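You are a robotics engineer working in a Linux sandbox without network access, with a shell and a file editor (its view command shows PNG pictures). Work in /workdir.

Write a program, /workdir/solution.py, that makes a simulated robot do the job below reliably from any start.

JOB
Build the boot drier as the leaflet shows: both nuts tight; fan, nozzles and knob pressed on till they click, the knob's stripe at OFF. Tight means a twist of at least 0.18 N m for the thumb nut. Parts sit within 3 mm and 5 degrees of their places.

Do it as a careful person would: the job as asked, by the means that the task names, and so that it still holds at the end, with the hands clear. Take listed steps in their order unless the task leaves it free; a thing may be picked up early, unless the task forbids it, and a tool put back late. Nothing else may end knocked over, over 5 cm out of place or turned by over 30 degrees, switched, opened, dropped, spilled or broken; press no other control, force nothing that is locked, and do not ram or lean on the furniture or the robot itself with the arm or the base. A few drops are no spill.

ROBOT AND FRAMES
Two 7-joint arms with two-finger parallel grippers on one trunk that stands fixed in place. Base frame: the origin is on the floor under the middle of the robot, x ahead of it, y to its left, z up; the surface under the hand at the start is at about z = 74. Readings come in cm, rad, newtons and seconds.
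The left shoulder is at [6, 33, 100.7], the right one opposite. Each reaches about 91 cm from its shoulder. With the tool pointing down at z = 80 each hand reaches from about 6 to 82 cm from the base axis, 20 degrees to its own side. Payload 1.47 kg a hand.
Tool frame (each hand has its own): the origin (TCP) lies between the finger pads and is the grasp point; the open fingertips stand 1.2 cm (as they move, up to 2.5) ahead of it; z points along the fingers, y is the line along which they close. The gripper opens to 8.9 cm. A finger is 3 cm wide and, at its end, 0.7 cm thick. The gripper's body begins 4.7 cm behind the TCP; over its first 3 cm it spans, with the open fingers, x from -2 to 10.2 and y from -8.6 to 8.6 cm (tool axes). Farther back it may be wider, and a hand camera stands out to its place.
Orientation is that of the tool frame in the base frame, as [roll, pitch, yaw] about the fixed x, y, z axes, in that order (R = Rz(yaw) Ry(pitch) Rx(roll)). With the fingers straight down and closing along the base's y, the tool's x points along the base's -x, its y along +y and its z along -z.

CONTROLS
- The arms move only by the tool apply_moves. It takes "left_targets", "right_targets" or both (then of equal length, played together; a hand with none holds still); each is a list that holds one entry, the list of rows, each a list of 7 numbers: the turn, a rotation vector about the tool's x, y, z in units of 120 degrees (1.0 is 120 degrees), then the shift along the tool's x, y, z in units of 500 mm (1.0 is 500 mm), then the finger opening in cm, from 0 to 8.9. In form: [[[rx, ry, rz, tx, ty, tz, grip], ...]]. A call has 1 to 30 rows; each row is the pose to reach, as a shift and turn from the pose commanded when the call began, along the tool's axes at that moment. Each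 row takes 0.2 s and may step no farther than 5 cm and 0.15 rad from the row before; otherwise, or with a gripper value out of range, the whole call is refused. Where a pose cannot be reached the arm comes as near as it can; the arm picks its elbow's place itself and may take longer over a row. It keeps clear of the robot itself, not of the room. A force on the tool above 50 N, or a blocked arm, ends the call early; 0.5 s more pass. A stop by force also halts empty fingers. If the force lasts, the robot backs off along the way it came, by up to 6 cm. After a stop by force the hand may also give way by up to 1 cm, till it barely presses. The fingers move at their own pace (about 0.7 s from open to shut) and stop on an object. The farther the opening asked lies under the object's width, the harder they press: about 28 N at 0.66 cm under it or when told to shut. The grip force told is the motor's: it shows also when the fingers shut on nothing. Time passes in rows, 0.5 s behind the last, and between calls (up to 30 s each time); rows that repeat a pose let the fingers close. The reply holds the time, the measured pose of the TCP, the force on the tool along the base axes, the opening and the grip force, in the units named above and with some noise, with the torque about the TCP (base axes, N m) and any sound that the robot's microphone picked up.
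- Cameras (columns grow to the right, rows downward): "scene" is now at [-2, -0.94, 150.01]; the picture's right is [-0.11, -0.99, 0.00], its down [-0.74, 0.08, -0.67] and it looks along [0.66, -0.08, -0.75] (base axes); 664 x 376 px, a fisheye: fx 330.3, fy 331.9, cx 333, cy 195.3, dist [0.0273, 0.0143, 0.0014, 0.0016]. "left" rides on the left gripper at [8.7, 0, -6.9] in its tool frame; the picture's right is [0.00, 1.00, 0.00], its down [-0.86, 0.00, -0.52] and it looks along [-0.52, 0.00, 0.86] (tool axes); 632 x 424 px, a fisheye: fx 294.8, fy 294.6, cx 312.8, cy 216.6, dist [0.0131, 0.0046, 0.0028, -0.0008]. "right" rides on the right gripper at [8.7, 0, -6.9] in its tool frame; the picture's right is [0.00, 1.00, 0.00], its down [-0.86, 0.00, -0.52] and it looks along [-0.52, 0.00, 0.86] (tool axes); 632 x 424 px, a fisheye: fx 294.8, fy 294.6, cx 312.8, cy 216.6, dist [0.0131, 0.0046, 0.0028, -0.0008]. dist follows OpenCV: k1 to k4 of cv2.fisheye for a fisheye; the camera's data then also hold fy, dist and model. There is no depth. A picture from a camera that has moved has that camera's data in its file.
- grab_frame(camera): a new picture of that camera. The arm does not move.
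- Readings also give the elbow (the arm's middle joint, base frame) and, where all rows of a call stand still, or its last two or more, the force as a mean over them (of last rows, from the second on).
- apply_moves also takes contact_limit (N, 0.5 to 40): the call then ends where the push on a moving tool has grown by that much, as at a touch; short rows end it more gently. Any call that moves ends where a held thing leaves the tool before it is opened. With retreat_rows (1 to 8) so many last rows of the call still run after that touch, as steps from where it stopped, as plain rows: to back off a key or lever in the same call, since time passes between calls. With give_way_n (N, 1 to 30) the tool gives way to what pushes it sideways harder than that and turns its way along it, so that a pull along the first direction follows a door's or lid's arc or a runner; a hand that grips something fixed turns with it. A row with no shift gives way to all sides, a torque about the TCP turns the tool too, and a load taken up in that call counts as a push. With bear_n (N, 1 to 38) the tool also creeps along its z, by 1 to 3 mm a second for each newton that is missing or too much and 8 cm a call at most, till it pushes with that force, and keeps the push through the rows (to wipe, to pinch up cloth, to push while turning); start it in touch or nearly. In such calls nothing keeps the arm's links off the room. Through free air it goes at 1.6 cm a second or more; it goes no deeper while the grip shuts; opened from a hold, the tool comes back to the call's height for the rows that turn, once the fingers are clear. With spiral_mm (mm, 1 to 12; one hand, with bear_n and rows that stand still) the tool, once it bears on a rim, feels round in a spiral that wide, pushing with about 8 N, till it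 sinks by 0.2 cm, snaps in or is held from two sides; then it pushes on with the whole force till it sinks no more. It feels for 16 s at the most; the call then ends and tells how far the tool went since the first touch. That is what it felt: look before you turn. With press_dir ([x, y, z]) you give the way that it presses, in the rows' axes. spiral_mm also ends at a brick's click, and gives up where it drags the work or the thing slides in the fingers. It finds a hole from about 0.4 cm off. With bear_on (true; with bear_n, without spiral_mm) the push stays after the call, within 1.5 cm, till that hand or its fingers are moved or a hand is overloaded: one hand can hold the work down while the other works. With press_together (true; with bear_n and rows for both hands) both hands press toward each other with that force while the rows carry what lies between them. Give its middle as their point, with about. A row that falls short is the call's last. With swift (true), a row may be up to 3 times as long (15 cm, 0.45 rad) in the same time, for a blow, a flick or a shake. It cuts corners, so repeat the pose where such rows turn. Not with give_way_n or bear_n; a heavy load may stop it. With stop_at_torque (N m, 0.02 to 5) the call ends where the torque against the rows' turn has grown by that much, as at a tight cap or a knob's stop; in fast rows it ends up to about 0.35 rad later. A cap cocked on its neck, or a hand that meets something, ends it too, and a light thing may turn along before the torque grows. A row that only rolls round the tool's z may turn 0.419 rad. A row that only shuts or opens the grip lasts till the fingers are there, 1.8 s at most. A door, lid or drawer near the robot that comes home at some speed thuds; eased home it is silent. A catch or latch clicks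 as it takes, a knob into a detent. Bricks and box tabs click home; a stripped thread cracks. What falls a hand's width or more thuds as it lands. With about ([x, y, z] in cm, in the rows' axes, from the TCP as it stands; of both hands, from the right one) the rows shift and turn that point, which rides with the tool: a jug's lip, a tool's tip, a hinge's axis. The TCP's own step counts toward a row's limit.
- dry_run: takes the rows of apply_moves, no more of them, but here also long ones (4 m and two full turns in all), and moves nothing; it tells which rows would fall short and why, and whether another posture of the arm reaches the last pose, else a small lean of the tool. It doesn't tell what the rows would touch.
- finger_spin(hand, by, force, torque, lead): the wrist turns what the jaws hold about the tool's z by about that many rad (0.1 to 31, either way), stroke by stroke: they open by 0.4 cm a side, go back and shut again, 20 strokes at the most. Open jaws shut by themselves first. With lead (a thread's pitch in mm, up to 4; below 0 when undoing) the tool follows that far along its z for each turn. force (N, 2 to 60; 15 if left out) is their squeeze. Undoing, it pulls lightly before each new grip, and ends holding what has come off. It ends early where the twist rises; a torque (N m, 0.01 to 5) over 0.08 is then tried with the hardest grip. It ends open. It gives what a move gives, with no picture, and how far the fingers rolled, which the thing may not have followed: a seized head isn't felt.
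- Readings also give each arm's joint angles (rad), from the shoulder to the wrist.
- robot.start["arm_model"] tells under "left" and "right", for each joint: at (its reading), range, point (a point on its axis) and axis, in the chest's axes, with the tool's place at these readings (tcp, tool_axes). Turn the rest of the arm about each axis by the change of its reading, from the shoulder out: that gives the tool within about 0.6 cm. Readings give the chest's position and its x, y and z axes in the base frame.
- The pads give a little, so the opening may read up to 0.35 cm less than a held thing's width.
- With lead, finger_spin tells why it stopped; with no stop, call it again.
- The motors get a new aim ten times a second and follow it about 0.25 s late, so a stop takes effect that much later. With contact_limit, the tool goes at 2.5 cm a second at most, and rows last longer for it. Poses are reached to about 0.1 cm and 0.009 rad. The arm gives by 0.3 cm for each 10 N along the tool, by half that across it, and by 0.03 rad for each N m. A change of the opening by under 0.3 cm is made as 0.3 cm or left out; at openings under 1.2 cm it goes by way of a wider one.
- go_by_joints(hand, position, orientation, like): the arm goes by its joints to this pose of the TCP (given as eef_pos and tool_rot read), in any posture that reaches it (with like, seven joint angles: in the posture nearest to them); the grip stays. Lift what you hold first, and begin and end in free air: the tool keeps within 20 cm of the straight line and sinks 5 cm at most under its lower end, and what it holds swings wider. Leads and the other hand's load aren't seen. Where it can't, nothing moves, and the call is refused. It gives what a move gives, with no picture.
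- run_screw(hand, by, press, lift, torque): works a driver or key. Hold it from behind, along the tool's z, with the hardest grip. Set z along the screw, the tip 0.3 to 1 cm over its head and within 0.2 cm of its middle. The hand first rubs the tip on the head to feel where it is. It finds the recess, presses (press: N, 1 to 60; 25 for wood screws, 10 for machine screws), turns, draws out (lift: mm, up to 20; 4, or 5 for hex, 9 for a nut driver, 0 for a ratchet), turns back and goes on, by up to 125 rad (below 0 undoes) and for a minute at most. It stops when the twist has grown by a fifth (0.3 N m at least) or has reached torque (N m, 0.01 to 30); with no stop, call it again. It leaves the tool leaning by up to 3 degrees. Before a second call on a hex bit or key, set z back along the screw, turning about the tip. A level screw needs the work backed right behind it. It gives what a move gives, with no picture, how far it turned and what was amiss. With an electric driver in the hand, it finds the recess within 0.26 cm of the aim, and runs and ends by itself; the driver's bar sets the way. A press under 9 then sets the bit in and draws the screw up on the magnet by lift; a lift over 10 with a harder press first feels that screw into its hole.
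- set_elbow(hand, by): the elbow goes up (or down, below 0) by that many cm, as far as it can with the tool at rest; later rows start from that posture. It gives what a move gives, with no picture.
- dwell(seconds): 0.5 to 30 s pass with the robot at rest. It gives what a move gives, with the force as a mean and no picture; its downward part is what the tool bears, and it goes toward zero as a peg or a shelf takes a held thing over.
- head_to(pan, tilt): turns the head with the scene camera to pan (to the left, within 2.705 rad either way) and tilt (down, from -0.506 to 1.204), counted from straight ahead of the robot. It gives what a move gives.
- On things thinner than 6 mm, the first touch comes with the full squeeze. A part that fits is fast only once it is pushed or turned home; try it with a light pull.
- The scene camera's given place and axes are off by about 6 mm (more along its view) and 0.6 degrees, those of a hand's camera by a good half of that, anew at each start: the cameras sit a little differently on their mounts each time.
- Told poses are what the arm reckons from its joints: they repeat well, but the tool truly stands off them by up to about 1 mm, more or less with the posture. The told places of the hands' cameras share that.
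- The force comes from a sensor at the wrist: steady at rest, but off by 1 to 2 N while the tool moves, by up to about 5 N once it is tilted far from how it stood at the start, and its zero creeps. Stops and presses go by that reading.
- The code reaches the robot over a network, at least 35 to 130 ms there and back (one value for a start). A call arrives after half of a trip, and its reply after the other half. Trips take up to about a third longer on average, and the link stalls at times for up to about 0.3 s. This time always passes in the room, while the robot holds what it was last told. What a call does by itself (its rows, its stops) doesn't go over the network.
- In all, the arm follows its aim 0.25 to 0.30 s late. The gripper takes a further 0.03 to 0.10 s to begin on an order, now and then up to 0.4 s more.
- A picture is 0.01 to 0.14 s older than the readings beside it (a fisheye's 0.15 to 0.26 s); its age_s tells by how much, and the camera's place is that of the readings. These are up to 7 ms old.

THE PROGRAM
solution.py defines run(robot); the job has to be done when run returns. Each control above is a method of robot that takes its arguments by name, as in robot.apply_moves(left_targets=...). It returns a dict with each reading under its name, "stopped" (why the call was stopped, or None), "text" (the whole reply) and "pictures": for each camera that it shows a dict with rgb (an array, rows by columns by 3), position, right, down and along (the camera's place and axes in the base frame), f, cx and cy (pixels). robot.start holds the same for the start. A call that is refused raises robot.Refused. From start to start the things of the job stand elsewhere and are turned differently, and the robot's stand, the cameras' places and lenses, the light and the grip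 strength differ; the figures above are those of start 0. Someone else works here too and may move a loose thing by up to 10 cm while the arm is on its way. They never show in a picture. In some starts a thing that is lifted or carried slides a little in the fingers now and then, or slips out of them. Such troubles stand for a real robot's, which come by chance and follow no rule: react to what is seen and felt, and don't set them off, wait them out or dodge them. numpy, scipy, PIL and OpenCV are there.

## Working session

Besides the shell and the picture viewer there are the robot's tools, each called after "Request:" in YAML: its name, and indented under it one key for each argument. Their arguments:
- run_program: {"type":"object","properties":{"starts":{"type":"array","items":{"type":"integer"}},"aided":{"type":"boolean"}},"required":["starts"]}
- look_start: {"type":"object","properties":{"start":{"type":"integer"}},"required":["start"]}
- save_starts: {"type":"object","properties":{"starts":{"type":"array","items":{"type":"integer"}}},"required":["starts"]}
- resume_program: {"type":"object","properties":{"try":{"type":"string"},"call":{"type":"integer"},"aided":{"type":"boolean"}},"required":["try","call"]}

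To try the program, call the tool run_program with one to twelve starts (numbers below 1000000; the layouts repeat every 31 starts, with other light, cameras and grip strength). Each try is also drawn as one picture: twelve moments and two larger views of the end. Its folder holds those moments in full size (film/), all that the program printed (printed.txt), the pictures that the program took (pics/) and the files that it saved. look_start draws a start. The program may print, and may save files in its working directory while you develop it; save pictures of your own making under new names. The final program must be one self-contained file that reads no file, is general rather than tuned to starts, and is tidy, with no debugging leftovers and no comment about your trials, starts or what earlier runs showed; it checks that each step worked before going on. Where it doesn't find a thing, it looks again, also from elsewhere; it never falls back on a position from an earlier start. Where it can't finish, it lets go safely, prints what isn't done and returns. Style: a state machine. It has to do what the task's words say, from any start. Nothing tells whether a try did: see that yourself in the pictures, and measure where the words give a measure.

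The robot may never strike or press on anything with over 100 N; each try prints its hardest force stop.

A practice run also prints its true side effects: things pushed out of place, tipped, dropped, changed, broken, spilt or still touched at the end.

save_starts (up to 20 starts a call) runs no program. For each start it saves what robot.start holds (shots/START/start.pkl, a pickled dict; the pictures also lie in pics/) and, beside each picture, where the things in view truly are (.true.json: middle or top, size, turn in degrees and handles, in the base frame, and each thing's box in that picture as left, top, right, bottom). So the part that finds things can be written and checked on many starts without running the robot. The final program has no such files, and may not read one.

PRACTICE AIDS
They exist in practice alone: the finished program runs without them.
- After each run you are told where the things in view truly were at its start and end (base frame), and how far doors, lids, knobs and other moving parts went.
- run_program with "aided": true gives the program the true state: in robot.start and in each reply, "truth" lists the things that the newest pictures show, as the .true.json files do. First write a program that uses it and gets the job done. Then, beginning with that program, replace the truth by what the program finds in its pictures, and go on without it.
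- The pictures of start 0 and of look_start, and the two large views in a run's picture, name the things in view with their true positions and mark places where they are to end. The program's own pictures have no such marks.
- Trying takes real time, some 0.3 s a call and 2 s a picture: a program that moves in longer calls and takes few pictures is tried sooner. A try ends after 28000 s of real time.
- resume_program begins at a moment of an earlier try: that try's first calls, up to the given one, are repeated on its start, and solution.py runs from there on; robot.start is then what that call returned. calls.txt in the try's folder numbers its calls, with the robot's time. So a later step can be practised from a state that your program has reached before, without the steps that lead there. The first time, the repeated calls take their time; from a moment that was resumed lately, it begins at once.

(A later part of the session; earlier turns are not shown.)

```bash
cd /workdir && cat src/70_arm* src/80_job*
```

```text
class Snag(Exception):
    """Something didn't go as planned."""


class Arm:
    """One arm with its gripper and its camera."""

    def __init__(self, robot, hand):
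        self.robot, self.hand, self.side, self.reply = robot, hand, 1 if hand == "left" else -1, robot.start
        self.kinematics = Kinematics(self.reply["arm_model"][hand], self.reply["chest position"], self.reply["chest axes"])
        self.rest, self.resting = Pose((38, 46 * self.side, TABLE + 36), leaning_tool(0, 0)), False
        self.aim, self.grip, self.camera = self.pose, WIDE, None
        self.part = self.load = None  # the part in the hand, and the same in the tool's frame

    @property
    def pose(self):
        return Pose(self.reply[self.hand + "_eef_pos"],
                    Rotation.from_euler("xyz", self.reply[self.hand + "_tool_rot"]).as_matrix())

    @property
    def joints(self):
        return np.array(self.reply[self.hand + "_joint angles"])

    @property
    def opening(self):
        return self.reply[self.hand + "_gripper_width"]

    def play(self, rows, goal, **options):
        """Runs rows of turns and shifts that end at the goal; tells whether nothing stopped them."""
        rows = np.c_[np.divide(rows, [2 * np.pi / 3] * 3 + [50] * 3), np.full(len(rows), self.grip)]
        self.reply = self.robot.apply_moves(**{self.hand + "_targets": [rows.tolist()]}, **options)
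        self.aim = self.pose if self.reply["stopped"] or goal is None else goal
        return not self.reply["stopped"]

    def try_move(self, goal, step=3.0, **options):
        way = self.aim.inverse() @ goal
        spin = turn_vector(way.R)
        n = min(28, 1 + int(max(np.linalg.norm(way.p) / step, np.linalg.norm(spin) / 0.13)))
        return self.play(np.outer(np.r_[1:n + 1, n] / n, np.r_[spin, way.p]), goal, **options)

    def move(self, goal, step=3.0, **options):
        """Moves the tool straight to the goal."""
        self.try_move(goal, step, **options)
        self.check_arrival(goal)

    def jump(self, goal, posture):
        """Goes to the goal by the joints; tells whether the robot found a way."""
        angles = Rotation.from_matrix(goal.R.copy()).as_euler("xyz")
        try:
            self.reply = self.robot.go_by_joints(hand=self.hand, position=goal.p.tolist(), orientation=angles.tolist(),
                                                 like=posture.tolist())
        except self.robot.Refused:
            return False
        self.aim = self.pose if self.reply["stopped"] else goal
        self.check_arrival(goal)
        return True

    def check_arrival(self, goal):
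        if self.reply["stopped"]:
            raise Snag(f"the {self.hand} arm stopped: {self.reply['stopped']}")
        if np.linalg.norm(self.pose.p - goal.p) > 0.5 or np.linalg.norm(self.pose.R - goal.R) > 0.06:
            raise Snag(f"the {self.hand} arm fell short")

        if opening != self.grip:
            self.grip = opening
            self.play(np.zeros((1, 6)), self.aim)

    def press(self, force):
        """Feels round for the way in and pushes straight down; tells whether there was a click."""
        self.play(np.zeros((2, 6)), None, bear_n=force, spiral_mm=3.5, press_dir=(-self.aim.R[2]).tolist())
        return self.clicked()

    def clicked(self):
        return any(sound in str(self.reply.get("heard")) for sound in ("snap", "click"))

    def spin(self, angle, torque):
        """Runs a nut down by about that angle; tells whether the twist reached the torque."""
        self.reply = self.robot.finger_spin(hand=self.hand, by=angle, force=15, torque=torque, lead=1.0)
        self.aim, self.grip = self.pose, self.opening
        return "torque asked" in str(self.reply["stopped"])

    def shot(self):
        return self.robot.grab_frame(camera=self.hand)["pictures"][self.hand], self.pose, self.opening

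    def look(self):
        return View(*self.shot(), *self.camera)
# ---------------------------------------------------------------- the state machine

TIGHT = 0.25  # the twist that the nuts get, in N m
CLOSE = (6, 4, 3, 2, 1.5, 1, 0.7)  # the widths for fitting a thing in a close view
MOST_STATES, MOST_SURVEYS, MOST_SNAGS = 600, 12, 20


class Job:
    """Each state is a method that returns the next state."""

    def __init__(self, robot):
        self.arms, self.site = [Arm(robot, hand) for hand in HANDS], Site()
        self.planner = Planner(self.arms, self.site)
        self.arm, self.move, self.part, self.goal = self.arms[0], None, None, None
        self.inspected, self.in_the_way, self.blamed = set(), [], set()
        self.stale, self.slid, self.clicked = True, False, False
        self.surveys = self.snags = self.tries = 0

    # ------------------------------------------------------------ deciding and looking

    def choose(self):
        """Goes on with the leaflet's next step, or with what has to come before it."""
        site, seats = self.site, self.site.next_seats()
        if not seats or self.surveys > MOST_SURVEYS or self.snags > MOST_SNAGS:
            return self.finish
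        parts = self.in_the_way[:1] or [part for part in site.loose if part.kind == seats[0].kind]
        if self.stale or not (parts or any(seat.filled for seat in seats)):
            return self.survey
        if not self.in_the_way and not self.slid and any(seat.kind == "nut" and not seat.done for seat in site.seats):
            self.slid, self.move = True, self.planner.slide()
            return self.pick if self.move else self.choose
        if not self.in_the_way and any(seat.filled for seat in seats):
            return self.tighten
        self.part = next((part for part in parts if part not in self.inspected), None)
        if self.part:
            return self.inspect
        if self.in_the_way:
            self.move = self.planner.set_aside(self.in_the_way.pop(0))
            return self.pick if self.move else self.choose
        self.move = self.planner.build_in(parts, seats)
        return self.pick if self.move else self.blame(parts + seats)

    def survey(self):
        """Looks over the table with both hand cameras, from other places each time, and takes stock."""
        site, views = self.site, []
        for arm in self.arms:
            arm.set_grip(WIDE)
            shots = []
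            for tool in self.planner.lookouts(arm, self.surveys):
                self.travel(arm, tool)
                shots.append(arm.shot())
            arm.camera = arm.camera or calibrate(shots)
            views += [View(*shot, *arm.camera) for shot in shots]
        self.surveys += 1
        self.stale, self.slid = not site.take_stock(views), False
        kind = site.next_seats()[0].kind
        self.in_the_way = [part for part in site.loose if part.kind != kind and site.gap(part, site.drier()) < 1.5]
        return self.choose

    def inspect(self):
        """Looks closely at a part from two sides to see exactly where and how it lies."""
        arm, tools = self.planner.viewpoints(self.part)
        arm.set_grip(WIDE)
        views, before = [], self.part.middle
        for tool in tools:
            self.travel(arm, tool)
            views.append(arm.look())
        self.stale = not self.site.find_again(self.part, views)
        if np.linalg.norm(self.part.middle - before) < 3:
            self.inspected.add(self.part)
        return self.choose

    # ------------------------------------------------------------ moving a part

    def pick(self):
        """Checks from right above that the part is still there, takes it and lifts it."""
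        arm, part, hold = self.move.arm, self.move.part, self.move.hold.tool
        arm.set_grip(self.move.hold.opening)
        self.travel(arm, (self.move.start @ hold).backed(BACK))
        seen = part.at(self.move.start)
        if not self.confirm(arm.look(), seen, self.site.things(part)):
            self.inspected.discard(part)
            self.planner.shunned.append(arm.aim.backed(-BACK))
            self.stale, self.snags = part is self.site.base, self.snags + 1
            return self.choose
        arm.move(seen.pose @ hold, contact_limit=6)
        arm.set_grip(0)
        if not self.holding():
            raise Snag(f"the fingers missed the {part.kind}")
        arm.part, arm.load, self.tries = part, part.at(arm.pose.inverse() @ seen.pose), 0
        if part is self.site.base:
            arm.move(arm.aim.shifted(self.move.goal.p - self.move.start.p), 0.6, contact_limit=20)
            return self.release
        arm.move(arm.aim.shifted(3 * UP), 1.0, contact_limit=15)
        return self.carry

    def carry(self):
        """Brings the part to just above where it goes, lining it up by what the camera sees of both."""
        arm, seat, self.goal = self.arm, self.move.seat, self.move.goal
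        entry, place = LEAFLET[seat.kind].entry if seat else 0.8, self.site.base.pose.inverse() @ self.goal
        self.travel(arm, self.tool_at(entry + 2.5))
        for gap in (entry + 0.8, entry + 0.2) if seat else (entry,):
            if not self.holding():
                raise Snag(f"the {arm.part.kind} slipped out")
            view = arm.look()
            held = self.refit_load(view)
            if seat:
                self.goal = self.refit_seat(view, held, place)
            arm.move(self.tool_at(gap), contact_limit=6)
        return self.insert if seat else self.set_down

    def insert(self):
        """Lowers the part till it touches, and feels and presses it home where it doesn't go in by itself."""
        arm, step = self.arm, LEAFLET[self.move.seat.kind]
        arm.try_move(self.tool_at(-0.25), 0.15, contact_limit=3)
        self.clicked, progress = arm.clicked(), np.inf
        while self.holding() and progress > 0.3 and not self.clicked and (step.clicks or self.height() > 0.3):
            before = self.height()
            self.clicked = arm.press(step.push)
            progress = before - self.height()
        if self.clicked or self.height() < 0.3:
            return self.release
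        self.tries += 1
        arm.move(self.tool_at(step.entry + 2.5), 1.0, contact_limit=15)
        if self.tries > 2:
            raise Snag(f"the {arm.part.kind} doesn't go in")
        self.move = self.move._replace(goal=self.goal)
        return self.carry

    def set_down(self):
        self.arm.try_move(self.tool_at(-0.15), 0.15, contact_limit=3)
        return self.release

    def release(self):
        arm, part = self.arm, self.arm.part
        part.pose, arm.part, arm.load = arm.pose @ arm.load.pose, None, None
        self.inspected.discard(part)
        arm.set_grip(self.move.hold.opening)
        arm.move(arm.aim.backed(BACK), 1.5)
        return self.verify if self.move.seat else self.choose

    def verify(self):
        """Sees whether the part sits in its place; one that doesn't is a loose part again."""
        seat = self.move.seat
        height = self.seen_height(seat, self.move.part)
        if self.clicked or height < LEAFLET[seat.kind].rest + 0.3:
            self.site.loose.remove(self.move.part)
            self.site.fill(seat)
        return self.choose

    def tighten(self):
        """Runs down the nut that was put on its stud, till it is tight."""
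        seat = next(seat for seat in self.site.next_seats() if seat.filled)
        cost, arm, tool = self.planner.spin(seat.pose.shifted(LEAFLET["nut"].rest * UP), self.site.things(seat))
        if cost == np.inf:
            return self.blame([seat])
        arm.set_grip(NUT + PLAY)
        self.travel(arm, tool.backed(3))
        height = self.seen_height(seat)
        if height > 1.1:
            seat.filled = False
            raise Snag("the nut isn't on its stud")
        arm.move(Pose(seat.pose.p + (height + NUT_GRIP) * UP, tool.R), contact_limit=5)
        for _ in range(3):
            tight = arm.spin(20, TIGHT)
            if arm.reply["stopped"]:
                break
        arm.move(arm.aim.backed(4), 1.5)
        seat.done = tight and self.seen_height(seat) < 0.3
        self.snags += not seat.done
        return self.choose

    # ------------------------------------------------------------ when it goes wrong, and the end

    def recover(self):
        """Gets the hand clear, puts down what it holds and has the table looked over again."""
        arm, self.stale = self.arm, True
        self.snags += 1
        self.planner.shunned.append(arm.aim)
        if self.snags > MOST_SNAGS:
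            return self.finish
        if arm.load and self.holding() and arm.part is not self.site.base:
            arm.try_move(arm.pose.shifted(2 * UP), 1.0, contact_limit=15)
            self.move = self.planner.put_down(self.move, arm.load)
            return self.carry
        self.let_go(arm)
        return self.choose

    def finish(self):
        """Lets go of what is held, rests both arms and tells what isn't done."""
        self.snags = MOST_SNAGS + 1
        if self.arm.load:
            self.arm.try_move(self.arm.pose.shifted(-30 * UP), contact_limit=3)
            self.let_go(self.arm)
        left = collections.Counter(seat.kind for seat in self.site.seats if not seat.done)
        print("Not done: " + ", ".join(f"{n} x {kind}" for kind, n in left.items()) if left else "The boot drier is built.")
        self.rest_arms()

    # ------------------------------------------------------------ what the states share

    def blame(self, wanted):
        """Has a loose part set aside where things can't be got at: one of these themselves, then the nearest."""
        gaps = {part: self.site.gap(part, wanted) for part in self.site.loose if part not in self.blamed}
        nearest = min(gaps, key=gaps.get, default=None)
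        if nearest is None or gaps[nearest] > 8:
            raise Snag(f"there is no way to build in the {wanted[0].kind}")
        self.blamed.add(nearest)
        self.in_the_way.append(nearest)
        return self.choose

    def rest_arms(self, but=None):
        for arm in self.arms:
            if arm is not but and not arm.resting:
                self.go(arm, arm.rest)
                arm.resting = True

    def travel(self, arm, goal):
        self.rest_arms(arm)
        self.go(arm, goal)

    def go(self, arm, goal):
        """Takes the shortest free way to the goal, and one with more room if the robot refuses it."""
        self.arm, arm.resting = arm, False
        for margin in MARGINS:
            leave, stops = self.planner.way(arm, goal, margin)
            if np.linalg.norm(leave.p - arm.pose.p) > 0.5:
                arm.move(leave)
            if all(arm.jump(pose, posture) for pose, posture in stops):
                break
        else:
            self.planner.shunned.append(goal)
            raise Snag(f"the {arm.hand} arm is refused every way")
        if np.linalg.norm(goal.p - arm.aim.p) > 0.5:
            arm.move(goal, contact_limit=8)

    def let_go(self, arm):
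        arm.part = arm.load = None
        arm.set_grip(min(arm.opening + PLAY, WIDE) if arm.grip == 0 else arm.grip)
        arm.try_move(arm.pose.backed(3), 1.0, contact_limit=10)

    def holding(self):
        return abs(self.arm.opening - self.move.hold.width) < min(0.45, 0.6 * self.move.hold.width)

    def tool_at(self, gap):
        """The tool pose that has the held part so high above its goal."""
        return self.goal.shifted(gap * UP) @ self.arm.load.pose.inverse()

    def height(self):
        return (self.arm.pose @ self.arm.load.pose).p[2] - self.goal.p[2]

    def confirm(self, view, thing, others):
        """Refines the pose of a thing at rest; tells whether the view shows it there."""
        tilt, tries = 0.02 / thing.shape.radius, [thing.at(thing.pose), thing.at(thing.pose)]
        supports = [fit([view], seen, [0.25, 0.25, 0.02, tilt, tilt, 8 * tilt], others, widths)
                    for seen, widths in zip(tries, (CLOSE[2:], CLOSE))]
        seen = tries[supports[1] > supports[0] + 0.05]
        if max(supports) < 0.33 or np.linalg.norm(seen.middle - thing.middle) > 1:
            return False
        thing.pose = seen.pose
        return True

    def refit_base(self, view, others):
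        settle(self.site.base)
        if not self.confirm(view, self.site.base, others):
            raise Snag("the base isn't where it was")

    def refit_load(self, view):
        """Finds how the part lies in the fingers, where it may have slid or swung; returns it as the view has it."""
        load, axes = self.arm.load, view.tool.R
        held = load.at(view.tool @ load.pose)
        best = max(0.33, fit([view], held, [0.08, 0.04, 0.08, 0.003, 0.01, 0.003], (), CLOSE[1:], axes) + 0.05)
        pinch, before = Pose((0, 0, tip_ahead(self.move.hold.width) - 0.7)), view.tool @ load.pose
        for x, z, swing in CHANCE.normal(size=(30, 3)) * (0.6, 0.6, 0.15) * (np.arange(30)[:, None] % 2 >= (0, 0, 1)):
            slid = load.at(view.tool @ pinch @ Pose((x, 0, z), turn([0, swing, 0])) @ pinch.inverse() @ load.pose)
            support = fit([view], slid, [0.5, 0.04, 0.5, 0.003, 0.2 if swing else 0.01, 0.003], (), CLOSE, axes)
            support -= 0.03 * np.linalg.norm(slid.pose.p - before.p) + 0.2 * np.linalg.norm(slid.pose.R - before.R)
            best, held = (support, slid) if support > best else (best, held)
        if held.kind == "knob":
            turn_to_stripe([view], held)
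        load.pose = view.tool.inverse() @ held.pose
        return held

    def refit_seat(self, view, held, place):
        """The goal for the held part by what the view shows of the base and, for a nozzle, of its tube."""
        site, part = self.site, self.arm.part
        self.refit_base(view, [held] + site.things(site.base, part))
        goal = site.base.pose @ place
        if part.kind == "nozzle":
            tube = min([seat for seat in site.seats if seat.kind in LENGTH], key=lambda seat: seat.distance(goal.p))
            seen = tube.at(tube.pose)
            fit([view], seen, [0.15, 0.15, 0.01, 0.002, 0.002, 0.001], [held] + site.things(tube, part), CLOSE[1:])
            goal = goal.shifted(seen.pose.out(tube.pose.into(goal.p)) - goal.p)
        tool = goal @ self.arm.load.pose.inverse()
        balls = gripper_balls(self.move.hold.opening) - (0, 0, 0, 0.25)
        if self.planner.room(tool, balls, site.things(part)).min() < 0:
            raise Snag(f"the {part.kind} has slid too far in the fingers")
        return goal

    def seen_height(self, seat, *but):
        """How high above its place a new picture shows the part of a seat; endless if it doesn't show it."""
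        view, site = self.arm.look(), self.site
        self.refit_base(view, [seat] + site.things(site.base, *but))
        tries = [seat.at(seat.pose.shifted(height * UP)) for height in (0, 0.4, 0.8, 1.4)]
        supports = [fit([view], seen, [0.06, 0.06, 0.3, 0.003, 0.003, 0.003], site.things(seat, *but), CLOSE[2:]) for seen in tries]
        return tries[np.argmax(supports)].pose.p[2] - seat.pose.p[2] if max(supports) > 0.3 else np.inf


def run(robot):
    cv2.setNumThreads(1)
    job = Job(robot)
    state = job.choose
    for count in itertools.count():
        try:
            state = job.finish() if count > MOST_STATES else state()
        except (Snag, robot.Refused) as snag:
            print(f"Snag in {state.__name__}: {snag}")
            state = None if state == job.finish or count > MOST_STATES else job.recover
        if state is None:
            return
```

```bash
cd /workdir && cat src/20_view* src/30_fit* src/40_find*
```

```text
# ---------------------------------------------------------------- pictures

# log(R/G) and log(B/G) of each paint, from glare to shade, in a light that gives the table's wood WOOD_TINT.
WOOD_TINT = np.array([0.306, -0.422])
TINTS = {WOOD: [(0.31, -0.44), (0.33, -0.52)], PALE: [(0.2, -0.25), (0.24, -0.31)],
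         ORANGE: [(0.54, -0.45), (0.58, -0.8), (0.66, -1.2), (0.78, -1.7), (0.9, -2.4)],
         BRASS: [(0.08, -0.6), (0.22, -0.88), (0.28, -1.25), (0.3, -1.8)], TEAL: [(-0.33, -0.05), (-0.7, -0.02)],
         GREEN: [(-0.3, -0.32), (-0.6, -0.55)], GREY: [(0.0, 0.0), (0.06, -0.13)]}


def paint_tables():
    """The paint of each tint, how well a pixel's paint speaks for a surface's, and which pixels a surface may give."""
    grid = np.stack(np.meshgrid(*[np.arange(-128, 128) / 50] * 2, indexing="ij"), -1)
    gaps = [np.min([np.linalg.norm((grid - tint) * [2, 1], axis=-1) for tint in tints], 0) for tints in TINTS.values()]
    like = np.eye(len(PAINTS), dtype=np.float32)
    like[:, [WOOD, PALE]] = -1
    like[WHITE, [WOOD, PALE]] = -0.6, 0.25
    like[DARK, PALE] = 0
    like[[ORANGE, BRASS], GLOW] = 0.8
    like[TEAL, [GREEN, GREY, DARK]] = 0.7, 0.2, 0.4
    like[WHITE:NONE, WHITE:NONE] = [[1, 0.7, 0], [0.7, 1, 0.7], [-0.3, 0.7, 1]]
    like[[WOOD, NONE]] = 0
    accounts = like > 0.3
    accounts[NONE] = accounts[:, [GREY, DARK]] = accounts[[GREEN, ORANGE], BRASS] = accounts[DARK, WHITE] = True
    return np.uint8(np.where(np.min(gaps, 0) < 1.1, np.take(list(TINTS), np.argmin(gaps, 0)), NONE)), like, accounts


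PAINT_OF_TINT, LIKE, ACCOUNTS_FOR = paint_tables()


class View:
    """One picture of a hand camera. mount is the camera's pose on the tool, wood the table's colour in it."""

    def __init__(self, picture, tool, opening, mount, wood):
        self.tool, self.camera = tool, tool @ mount
        self.focal = np.array([picture["f"], picture["fy"]])
        self.centre = np.array([picture["cx"], picture["cy"]])
        self.lens = np.r_[picture["dist"][::-1], 1.0]
        self.rgb = picture["rgb"]
        self.size = np.array(self.rgb.shape[1::-1])
        self.blinds = [Thing("gripper", tool, gripper_shape(round(opening * 5) / 5))]
        soft = cv2.GaussianBlur(self.rgb.astype(np.float32), (0, 0), 0.8)
        shade = np.log((soft + 2) / np.float32(wood))
        tint = np.clip((shade[..., ::2] - shade[..., 1:2] + WOOD_TINT) * 50 + 128.5, 0, 255).astype(np.uint8)
        self.paints = PAINT_OF_TINT[tint[..., 0], tint[..., 1]]
        clipped = (soft[..., 0] > 243) & np.isin(self.paints, (WOOD, PALE, BRASS))
        self.paints[clipped] = np.where(shade[clipped, 2] - shade[clipped, 1] < -0.17, GLOW, PALE)
        grey, light = self.paints == GREY, shade[..., 1]
        self.paints[grey & (light > 0.15)] = WHITE
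        self.paints[(grey & (light < -0.3)) | (shade.max(2) < -1.7)] = DARK

    def smooth(self):
        return cv2.GaussianBlur(self.rgb.astype(np.float32), (0, 0), 0.6)

    def pixels(self, points):
        q = self.camera.into(points)
        r = np.sqrt(q[..., 0] ** 2 + q[..., 1] ** 2) + 1e-9
        t = np.minimum(np.arctan2(r, q[..., 2]), 1.6)
        return self.centre + q[..., :2] * self.focal * (t * np.polyval(self.lens, t * t) / r)[..., None]

    def cells(self, points):
        """The flat index of the pixel of each point; points outside of the picture get a border pixel."""
        uv = np.clip(self.pixels(points) + 0.5, 0, self.size - 1).astype(np.int32)
        return uv[..., 1] * self.size[0] + uv[..., 0]

    def rays(self, pixels):
        q = (np.asarray(pixels, float) - self.centre) / self.focal
        t = bent = np.linalg.norm(q, axis=-1, keepdims=True) + 1e-9
        for _ in range(5):
            t = bent / np.polyval(self.lens, t * t)
        return np.concatenate([np.sin(t) * q / bent, np.cos(t)], -1) @ self.camera.R.T

    def drawn(self, thing, border):
        """A window of the picture around the thing, and in it the thing's paints on a ground of WOOD."""
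        eye, outlines = thing.pose.into(self.camera.p), []
        for paint, points in sorted(thing.shape.pieces, key=lambda piece: -np.linalg.norm(piece[1].mean(0) - eye)):
            uv = self.pixels(thing.pose.out(points))
            uv = uv[(np.abs(uv - self.size / 2) < self.size / 2 + 40).all(1)]
            if len(uv):
                outlines.append((paint, cv2.convexHull(np.int32(16 * uv))))
        corners = np.concatenate([outline[:, 0] // 16 for _, outline in outlines] or [[(0, 0)]])
        low = np.clip(corners.min(0) - border, 0, self.size - 1)
        high = np.clip(corners.max(0) + border, low + 1, self.size)
        canvas = np.full((high - low)[::-1], WOOD, np.uint8)
        for paint, outline in outlines:
            cv2.fillConvexPoly(canvas, np.int32(outline - 16 * low), paint, shift=4)
        return np.s_[low[1]:high[1], low[0]:high[0]], canvas

    def shows(self, points, others=(), grow=0.15):
        """Which points lie in the picture, hidden neither by the gripper nor by the other things."""
        uv = self.pixels(points)
        seen = ((uv > 6) & (uv < self.size - 7)).all(1)
        seen &= np.linalg.norm((uv - self.centre) / self.focal, axis=1) < 1.03
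        for thing in [*self.blinds, *others]:
            seen[seen] = ~thing.hides(points[seen], self.camera.p, grow)
        return seen


def sample(image, uv, how=cv2.INTER_LINEAR):
    """The image at an (n, m) table of pixel places."""
    uv = uv.astype(np.float32)
    return cv2.remap(image, uv[..., 0], uv[..., 1], how, borderMode=cv2.BORDER_REPLICATE)


def edge_evidence(view, thing, others, reach):
    """For each visible edge point of the thing: how its picture moves with it, and the edges seen across it."""
    points, along, outward, paint = thing.shape.edges(thing.pose.into(view.camera.p))
    points = thing.pose.out(points)
    seen = view.shows(points, others)
    if seen.sum() < 6:
        return None
    points, paint = points[seen], paint[seen]
    uv = view.pixels(points)
    slope = np.moveaxis(view.pixels(points + 0.01 * np.eye(3)[:, None]) - uv, 0, 2) / 0.01
    tangent, out = ((slope @ (way[seen] @ thing.pose.R.T)[..., None])[..., 0] for way in (along, outward))
    tangent = unit(tangent)
    normal = tangent[:, ::-1] * [1, -1]
    outline = (normal * out).sum(1, keepdims=True)
    normal = np.where(outline < 0, -normal, normal)
    offsets = np.arange(-reach - 2, reach + 2.1, 0.5)
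    line = uv[:, None] + offsets[:, None] * normal[:, None]
    colours = sum(sample(view.smooth, line + k * tangent[:, None]) for k in (-1.2, 0, 1.2)) / 3
    step = np.linalg.norm(colours[:, 2:] - colours[:, :-2], axis=2) / np.sqrt(colours[:, 1:-1].mean(2) / 100 + 0.1)
    step = ndimage.gaussian_filter1d(step, 0.8, axis=1)
    a, b, c = step[:, :-2], step[:, 1:-1], step[:, 2:]
    peak = (b > a) & (b >= c)
    place = np.where(peak, offsets[2:-2] + 0.25 * (a - c) / np.minimum(a - 2 * b + c, -1e-6), 0)
    own = np.clip(1.5 * LIKE[paint[:, None], sample(view.paints, line, cv2.INTER_NEAREST)], 0, 1)
    own = np.pad(ndimage.uniform_filter1d(own, 3, axis=1), ((0, 0), (2, 2)), "edge")
    hint = np.where((outline != 0) & (paint[:, None] != WOOD), (0.15 + 0.85 * own[:, :-8]) * (1 - 0.6 * own[:, 8:]), 1)
    return points, (normal[..., None] * slope).sum(1), place, peak * hint * (b ** 2 / (b ** 2 + 64)) ** 2


def fit(views, thing, slack, others=(), widths=(3, 1.5, 1, 0.7), axes=np.eye(3)):
    """Moves the thing till its edges lie on those in the views; returns the share of its edges that was found.

    slack is how far it may shift along and turn about the axes, widths how many pixels off an edge is
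    still taken, round by round. Each of several views may be a little off as well.
    """
    first, pivot = thing.pose, thing.middle
    wobble = [0.05] * 3 + [0.0015] * 3 if len(views) > 1 else [1e-5] * 6
    prior = np.diag(1 / np.r_[slack, wobble * len(views)] ** 2)
    total, support = np.zeros(len(prior)), 0.0
    for width in widths:
        table = []
        for k, view in enumerate(views):
            evidence = edge_evidence(view, thing, others, int(3 * width + 2))
            if evidence is not None:
                points, push, place, strength = evidence
                J = np.zeros((len(points), len(prior)))
                J[:, :6] = np.hstack([push @ axes, np.cross(points - thing.middle, push) @ axes])
                J[:, 6 + 6 * k:12 + 6 * k] = np.hstack([push, np.cross(points - view.camera.p, push)])
                table.append((J, place + (J[:, :6] @ total[:6])[:, None], strength))
        if not table:
            return 0.0
        J, place, strength = map(np.concatenate, zip(*table))
        for _ in range(6):
            match = strength * np.exp(-0.5 * ((place - (J @ total)[:, None]) / width) ** 2)
            found = match.sum(1)
            weight = 0.3 * found / (found + 0.15) / max(1.0, width)
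            wanted = (match * place).sum(1) / (found + 1e-9)
            total = np.linalg.solve(J.T @ (J * weight[:, None]) + prior, J.T @ (weight * wanted))
        support = float(np.mean(found / (found + 0.15)))
        R = turn(axes @ total[3:6]) @ first.R
        thing.pose = Pose(pivot + axes @ total[:3] - R @ thing.shape.middle, R)
    return support


def calibrate(shots):
    """A hand camera's true pose on the tool, from its open fingers' outline, and the table's colour in its pictures."""
    told = joined([tool.inverse() @ Pose(p["position"], turn(turn_vector(np.transpose([p["right"], p["down"], p["along"]]))))
                   for p, tool, _ in shots])
    mount = Pose(told.p.mean(0), Rotation.from_matrix(told.R.copy()).mean().as_matrix())
    pixels = np.array([picture["rgb"] for picture, _, _ in shots])
    spots = pixels[:, ::4, ::4].reshape(-1, 3) + 2.0
    tint = np.log(spots[:, ::2] / spots[:, 1:2])
    centre = WOOD_TINT
    for reach in (0.2, 0.12, 0.08, 0.08):
        wooden = (np.abs(tint - centre).max(1) < reach) & (spots[:, 1] > 40) & (spots[:, 0] < 245)
        centre = np.median(tint[wooden], 0)
    wood = np.median(spots[wooden, 1]) * np.exp([centre[0], 0, centre[1]])
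    view = View({**shots[0][0], "rgb": np.median(pixels, 0)}, Pose(), WIDE, mount, wood)
    view.blinds = []
    fingers = Thing("fingers", Pose(), FingerOutline(np.mean([opening for _, _, opening in shots]), mount.p))
    view.smooth /= 6
    support = fit([view], fingers, [0.22, 0.22, 0.42, 0.004, 0.004, 0.004], (), (14, 10, 7, 5, 3, 2, 1, 0.7), mount.R)
    return (fingers.pose.inverse() @ mount if support > 0.4 else mount), wood


# ---------------------------------------------------------------- finding things

UPRIGHT, ON_SIDE, ON_END, UPSIDE_DOWN = turn([[0, 0, 0], [0, np.pi / 2, 0], [np.pi / 2, 0, 0], [np.pi, 0, 0]])
ROUND_RESTS = [UPRIGHT, ON_SIDE, UPSIDE_DOWN]

# The paints that each kind shows, large and plain kinds first, and the ways it can rest on a level top.
COLOURS = {"base": [TEAL, WHITE], "covered base": [TEAL, WHITE, DARK], "cover": [DARK], "long tube": [TEAL, DARK],
           "fan": [ORANGE], "filter": [GREEN, DARK], "nozzle": [ORANGE], "short tube": [WHITE, DARK], "nut": [BRASS],
           "knob": [DARK]}
RESTS = {**dict.fromkeys(COLOURS, ROUND_RESTS), **dict.fromkeys([*BASES, "cover"], [UPRIGHT]),
         "filter": [UPRIGHT, ON_SIDE, ON_END]}


def swollen(mask, by):
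    return cv2.dilate(np.uint8(mask), cv2.getStructuringElement(cv2.MORPH_ELLIPSE, (2 * by + 1,) * 2)) > 0


def lattice(low, high, pitch):
    return np.stack(np.meshgrid(*[np.arange(a, b + 1e-6, pitch) for a, b in zip(low, high)], indexing="ij"), -1)


def flipped(thing, R=UPSIDE_DOWN):
    return thing.at(thing.pose @ Pose(thing.shape.middle, R) @ Pose(-thing.shape.middle))


def alike(a, b, within=0.6):
    """Whether two things of a kind lie the same way in the same place."""
    same_end = a.kind == "filter" or a.pose.z @ b.pose.z > 0.9
    return same_end and max(a.distance(b.skin).max(), b.distance(a.skin).max()) < within


def best_views(views, thing, others=(), n=6):
    """The views that show most of the thing, near and unhidden."""
    points = thing.pose.out(thing.shape.probes[0][:40] + thing.shape.middle)
    worth = [view.shows(points, others).mean() / np.linalg.norm(view.camera.p - thing.middle) for view in views]
    return [views[k] for k in np.argsort(worth)[::-1][:n] if worth[k] > 0.3 * max(worth)]


def settle(thing):
    """Lays a thing that seems to rest on a level top exactly onto it; tells whether it did."""
    up = thing.pose.R[2]
    for rest in RESTS[thing.kind]:
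        if thing.kind == "filter":
            wanted = rest[2] * (1 if rest[2] @ up > 0 else -1)
        else:
            wanted = unit(up * [1, 1, 0] + 1e-9) if rest is ON_SIDE else rest[2]
        if angle_between(up, wanted) < 0.015 + 0.16 / thing.shape.radius:
            R = thing.pose.R @ turn_onto(wanted, up)
            pose = Pose(thing.middle - R @ thing.shape.middle, R)
            gaps = LEVELS[:1 if thing.kind in BASES else 3] - pose.out(thing.shape.points)[:, 2].min()
            gap = gaps[np.abs(gaps).argmin()]
            if abs(gap) < 0.35 or thing.kind in BASES:
                thing.pose = pose.shifted(gap * UP)
                return True
    return False


def turn_to_stripe(views, knob):
    """Turns the knob about its axis till its stripe lies where the views show the lightest streak on its top."""
    angles = circle(180)
    streaks = knob.pose.out(level(2 * UP, angles).out(np.outer(np.linspace(-0.4, -1.1, 6), (1, 0, 0))))
    facing = [view for view in views if unit(view.camera.p - knob.middle) @ knob.pose.z > 0.25]
    if facing:
        light = sum(sample(view.smooth[..., 1], view.pixels(streaks)).mean(1) for view in facing)
        light = np.maximum(light - (light.max() + np.median(light)) / 2, 0)
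        knob.pose = knob.pose @ level(0 * UP, np.angle(light @ np.exp(1j * angles)))


class Ground:
    """The table's top as a map of 1 cm cells: where it is, and how high the unknown things on it may stand."""

    LOW = np.array([10.0, -90.0, TABLE])
    CELLS = lattice(LOW, (120, 90, TABLE), 1.0)[:, :, 0]

    def __init__(self, wood):
        parts, _ = ndimage.label(ndimage.binary_opening(wood, iterations=2))
        large = (parts > 0) & (np.bincount(parts.flat)[parts] > 200)
        outline = cv2.convexHull(np.argwhere(large).astype(np.int32)[:, ::-1])
        self.bare, self.top = wood, cv2.fillConvexPoly(np.zeros(wood.shape, np.uint8), outline, 1) > 0
        self.inland = ndimage.distance_transform_edt(np.pad(self.top, 1))[1:-1, 1:-1]
        self.height = np.full(wood.shape, TABLE)

    def note_clutter(self, strange):
        """Takes the wide patches of what isn't table or part for things that rise steeply from their rims."""
        strange = strange & np.maximum.accumulate(self.inland > 1, axis=0)
        wide = ndimage.binary_dilation(ndimage.distance_transform_edt(strange) > 3.5, iterations=12, mask=strange)
        depth = ndimage.distance_transform_edt(ndimage.binary_dilation(wide))
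        self.height = TABLE + np.where(depth > 0, np.minimum(2 + 1.8 * depth, 30), 0)

    def read(self, layer, points):
        cells = np.clip(points[..., :2] - self.LOW[:2] + 0.5, 0, np.subtract(layer.shape, 1)).astype(int)
        return layer[cells[..., 0], cells[..., 1]]


class Search:
    """Finds things by their paints in several views. What is accounted for is painted out, so it isn't found again."""

    def __init__(self, views, ground=None):
        self.views, self.maps, self.known = views, [view.paints.copy() for view in views], []
        for view, paints in zip(views, self.maps):
            rows, columns = np.ogrid[:paints.shape[0], :paints.shape[1]]
            paints[np.hypot(columns - view.centre[0], rows - view.centre[1]) > 1.05 * view.focal[0]] = NONE
            paints[[0, -1]] = paints[:, [0, -1]] = NONE
            for thing in view.blinds:
                self.paint_out(view, paints, thing, 7)
        self.wood = self.counts(Ground.CELLS)[..., [WOOD, PALE]].sum(-1)
        self.ground = ground or Ground(self.wood > 0.55)

    def ignore_clutter(self):
        """Once base and cover are accounted for, what else is wide is no part: the floor, the leaflet, a cloth."""
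        clear = np.min([thing.distance(Ground.CELLS) for thing in self.known if thing.kind not in BOARDS], 0) > 3
        self.ground.note_clutter((self.wood < 0.2) & clear & (self.counts(Ground.CELLS)[..., ORANGE] < 0.5))
        for view, paints in zip(self.views, self.maps):
            for group, widest in (([WHITE, GREY], 150), ([DARK], 100), ([BRASS], 30)):
                _, blobs, sizes, _ = cv2.connectedComponentsWithStats(np.uint8(np.isin(paints, group)))
                wide = sizes[:, cv2.CC_STAT_AREA] * ((view.camera.p[2] - TABLE) / view.focal[0]) ** 2 > widest
                paints[wide[blobs] & (blobs > 0)] = NONE

    @staticmethod
    def paint_out(view, paints, thing, margin=3):
        window, canvas = view.drawn(thing, margin)
        for paint in {paint for paint, _ in thing.shape.pieces}:
            paints[window][swollen(canvas == paint, margin) & ACCOUNTS_FOR[paint, paints[window]]] = NONE

    def likeness(self, thing):
        """How well the thing's paints fill its outlines in the views and end there; less if it is sunk in or afloat."""
        gain, area = 0.0, 1.0
        for view, paints in zip(self.views, self.maps):
            window, canvas = view.drawn(thing, 8)
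            inside, seen = canvas != WOOD, paints[window]
            beyond = seen[swollen(inside, 7) & ~swollen(inside, 1)]
            gain += np.maximum(LIKE[canvas[inside], seen[inside]], -0.3).sum()
            area += np.where(seen[inside] == NONE, 0.4, 1).sum() + np.isin(beyond, COLOURS[thing.kind]).sum()
        skin = thing.skin
        raised = skin + np.maximum(TABLE + 0.45 - skin[:, 2:], 0) * UP
        gaps = np.min([skin[:, 2] - TABLE] + [other.distance(raised) for other in self.known], 0)
        return max(gain, 0) / area * np.mean(gaps > -0.3) * (1 if gaps.min() < 1 or skin[:, 2].min() < LEVELS[-1] + 0.3 else 0.5)

    def accept(self, thing):
        self.known.append(thing)
        for view, paints in zip(self.views, self.maps) if thing.kind not in BOARDS else ():
            self.paint_out(view, paints, thing)

    def counts(self, points):
        """For each point, the share of the views that show each paint there."""
        points = points.astype(np.float32)
        seen = np.stack([paints.take(view.cells(points)) for view, paints in zip(self.views, self.maps)])
        counts = np.stack([(seen == paint).sum(0, np.uint8) for paint in range(NONE)], -1)
        return counts / (counts.sum(-1, keepdims=True, dtype=np.float32) + 1)

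    def seeds(self, kind, n, near):
        """Places where the views agree on a spot of one of the kind's paints, n at most for each."""
        size = {"cover": 4, "base": 2, "covered base": 2, "fan": 1.3}.get(kind, 0.6)
        corners = self.ground.CELLS[self.ground.top]
        if near:
            corners = np.r_[near.middle[:2], TABLE] + np.outer((-1, 1), 1 - UP) * (11 + near.shape.radius)
        grid = lattice(corners.min(0) + (-2, 0, 0.8), corners.max(0) + (0, 0, 4 if size > 1.5 else 16), 1.0)
        counts, found = self.counts(grid), []
        taken = self.ground.read(swollen(np.maximum.accumulate(self.ground.height) > TABLE, 1) | ~swollen(self.ground.top, 1), grid)
        taken |= np.hypot(grid[..., 0] - 6, np.abs(grid[..., 1]) - 33) > 86
        for thing in self.known:
            close = np.abs(grid - thing.middle).max(-1) < thing.shape.radius
            taken[close] |= thing.distance(grid[close]) < 0.3 * (thing.kind not in BOARDS)
        for paint in COLOURS[kind][:1 + (kind == "short tube")]:
            votes = np.maximum(counts @ LIKE[paint, :NONE], 0) ** 2
            votes = ndimage.gaussian_filter(votes, (size, size, 0.5)) - 0.8 * ndimage.gaussian_filter(votes, (4 * size, 4 * size, 0.5))
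            votes[taken] = 0
            least = max(0.02, 0.15 * votes.max())
            for _ in range(n):
                if votes.max() > least:
                    found.append(grid[np.unravel_index(votes.argmax(), votes.shape)])
                    votes[np.linalg.norm((grid - found[-1])[..., :2], axis=-1) < max(2.5, 0.5 * SHAPES[kind].radius)] = 0
        return found

    def guesses(self, kind, seed):
        """Poses near the seed that suit the paints: the best for each way of resting, and the best of any tilt."""
        shape, flat = SHAPES[kind], len(RESTS[kind]) == 1
        points, weights = shape.probes
        pitch, reach = np.clip(shape.radius / 11, 0.3, 0.8), 1.7 * shape.radius + 2
        low = np.array([seed[0] - reach, seed[1] - reach, TABLE - 1.5])
        high = np.array([seed[0] + reach, seed[1] + reach, seed[2] + (8 if flat else reach)])
        grid = lattice(low, high, pitch)
        votes = self.counts(grid) @ np.max([LIKE[COLOURS[kind][0]], *np.minimum(LIKE[COLOURS[kind]], 0.7)], 0)[:NONE]
        votes[grid[..., 2] < TABLE - 0.8] = -0.5

        def worth(poses):
            cells = np.clip((poses.out(points) - low) / pitch + 0.5, 0, np.subtract(votes.shape[:3], 1)).astype(int)
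            found = votes[cells[..., 0], cells[..., 1], cells[..., 2]]
            return np.maximum(found, np.where(weights > 0, -1, 0)) @ weights

        found = []
        for rest in RESTS[kind] + [None] * (not flat):
            R = turn(CHANCE.normal(size=(1200, 3)) * 3) if rest is None else level(0 * UP, CHANCE.uniform(0, 7, 1200)).R @ rest
            places = seed - np.einsum("nij,nj->ni", R, CHANCE.choice(shape.skin, 1200) - shape.middle) + CHANCE.normal(size=(1200, 3)) / 2
            if rest is not None:
                lowest = ((shape.points - shape.middle) @ rest[2]).min()
                places[:, 2] = CHANCE.choice(LEVELS[:1 if kind in BASES else 3], 1200) - lowest
            poses = Pose(places, R)
            for step in (0.3, 0.2, 0.12, 0.08, 0.05, 0.03):
                poses = poses[np.argsort(-worth(poses))[:15].repeat(20)]
                shift, spin = CHANCE.normal(size=(2, 300, 3)) * step * (np.arange(300) % 20 > 0)[:, None]
                if rest is not None:
                    shift, spin = shift * (1 - UP), spin * UP
                poses = Pose(poses.p + shift * shape.radius * 0.6, turn(spin) @ poses.R)
            thing = Thing(kind, poses[worth(poses).argmax()] @ Pose(-shape.middle))
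            if kind in BASES:
                return [flipped(thing, turn(yaw * UP)) for yaw in circle(4)]
            ways = [thing, flipped(thing)] if RESTS[kind] is ROUND_RESTS else [thing]
            lifts = [0] if rest is None else LEVELS - thing.skin[:, 2].min()
            found += [way.at(way.pose.shifted(lift * UP)) for way in ways for lift in lifts]
        return found

    def refined(self, thing, tilt):
        """The thing fitted to its edges with so much freedom to tilt, behind how well the views bear it out."""
        thing = thing.at(thing.pose)
        views = best_views(self.views, thing, self.known)
        wide = (6, 4) if thing.shape.radius > 10 else ()
        if thing.kind == "knob":
            fit(views, thing, [1, 1, 2 * tilt, tilt, tilt, 0.25], self.known, (3, 2))
            turn_to_stripe(views, thing)
        support = fit(views, thing, [1, 1, 2 * tilt, tilt, tilt, 0.25], self.known, wide + (3, 2, 1.5, 1, 0.7))
        likely = 1 + settle(thing) * (0.1 if thing.pose.z[2] > 0.9 else 0.05)
        return support ** 0.5 * self.likeness(thing) * likely, thing

    def find(self, kind, n, near=None):
        """Up to n more things of a kind, on the whole table or near to where one was."""
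        guesses = [guess for seed in self.seeds(kind, 2 if near else n + 3, near) for guess in self.guesses(kind, seed)]
        guesses += [near, flipped(near), *self.guesses(kind, near.middle)] if near else []
        guesses = sorted([(self.likeness(guess), guess) for guess in guesses], key=lambda guess: guess[0])
        found, fitted, tried = [], [], []
        while len(found) < n and (guesses or fitted):
            while guesses and guesses[-1][0] > max([0.12] + [0.85 * value for value, _ in fitted]):
                thing = guesses.pop()[1]
                if not any(alike(thing, other) for other in tried):
                    tried.append(thing)
                    fitted += [self.refined(thing, 1e-3)] + [self.refined(thing, 0.25)] * (kind not in BASES)
            value, best = max(fitted, key=lambda f: f[0], default=(0, None))
            if value < 0.15:
                break
            found.append(best)
            self.accept(best)
            guesses, fitted = ([f for f in listed if np.mean(best.distance(f[1].skin) < 0.3) < 0.25] for listed in (guesses, fitted))
        return found

    def find_boards(self):
        """The two boards that the parts come on: oblongs of darker wood, fixed square to the table."""
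        plane, slopes = lattice(Ground.LOW + 0.9 * UP, (120, 90, TABLE + 0.9), 0.5)[:, :, 0], []
        for view, paints in zip(self.views, self.maps):
            cells = view.cells(plane)
            light = np.ma.array(np.log(view.smooth[..., 0].take(cells) + 2), mask=paints.take(cells) > PALE)
            slopes.append(np.ma.stack([np.ma.diff(light, axis=axis, append=0) for axis in (0, 1)]))
        slopes, votes = np.ma.stack(slopes).mean(0).filled(0).clip(-0.1, 0.1), 0
        for (kind, y), side in itertools.product(BOARDS.items(), (-1, 1)):
            hx, hy = np.int32(2 * SHAPES[kind].boxes[0, 3:5])
            votes += side * np.roll(ndimage.uniform_filter(slopes[0], (3, 2 * hy)), (-side * hx, -2 * y), (0, 1))
            votes += side * np.roll(ndimage.uniform_filter(slopes[1], (2 * hx, 3)), -2 * y - side * hy, 1)
        place, found = plane[np.unravel_index(votes.argmax(), votes.shape)], []
        for kind, y in BOARDS.items():
            tried = [Thing(kind, level(place + (0, y + shift, -0.9), yaw)) for shift in (-1, 1) for yaw in (-0.06, 0, 0.06)]
            views = best_views(self.views, tried[0], self.known, 4)
            values = [fit(views, board, [1, 1, 1e-3, 1e-4, 1e-4, 0.05], self.known, (5, 3, 2, 1)) for board in tried]
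            found.append(tried[np.argmax(values)])
        self.known += found
        return found
```

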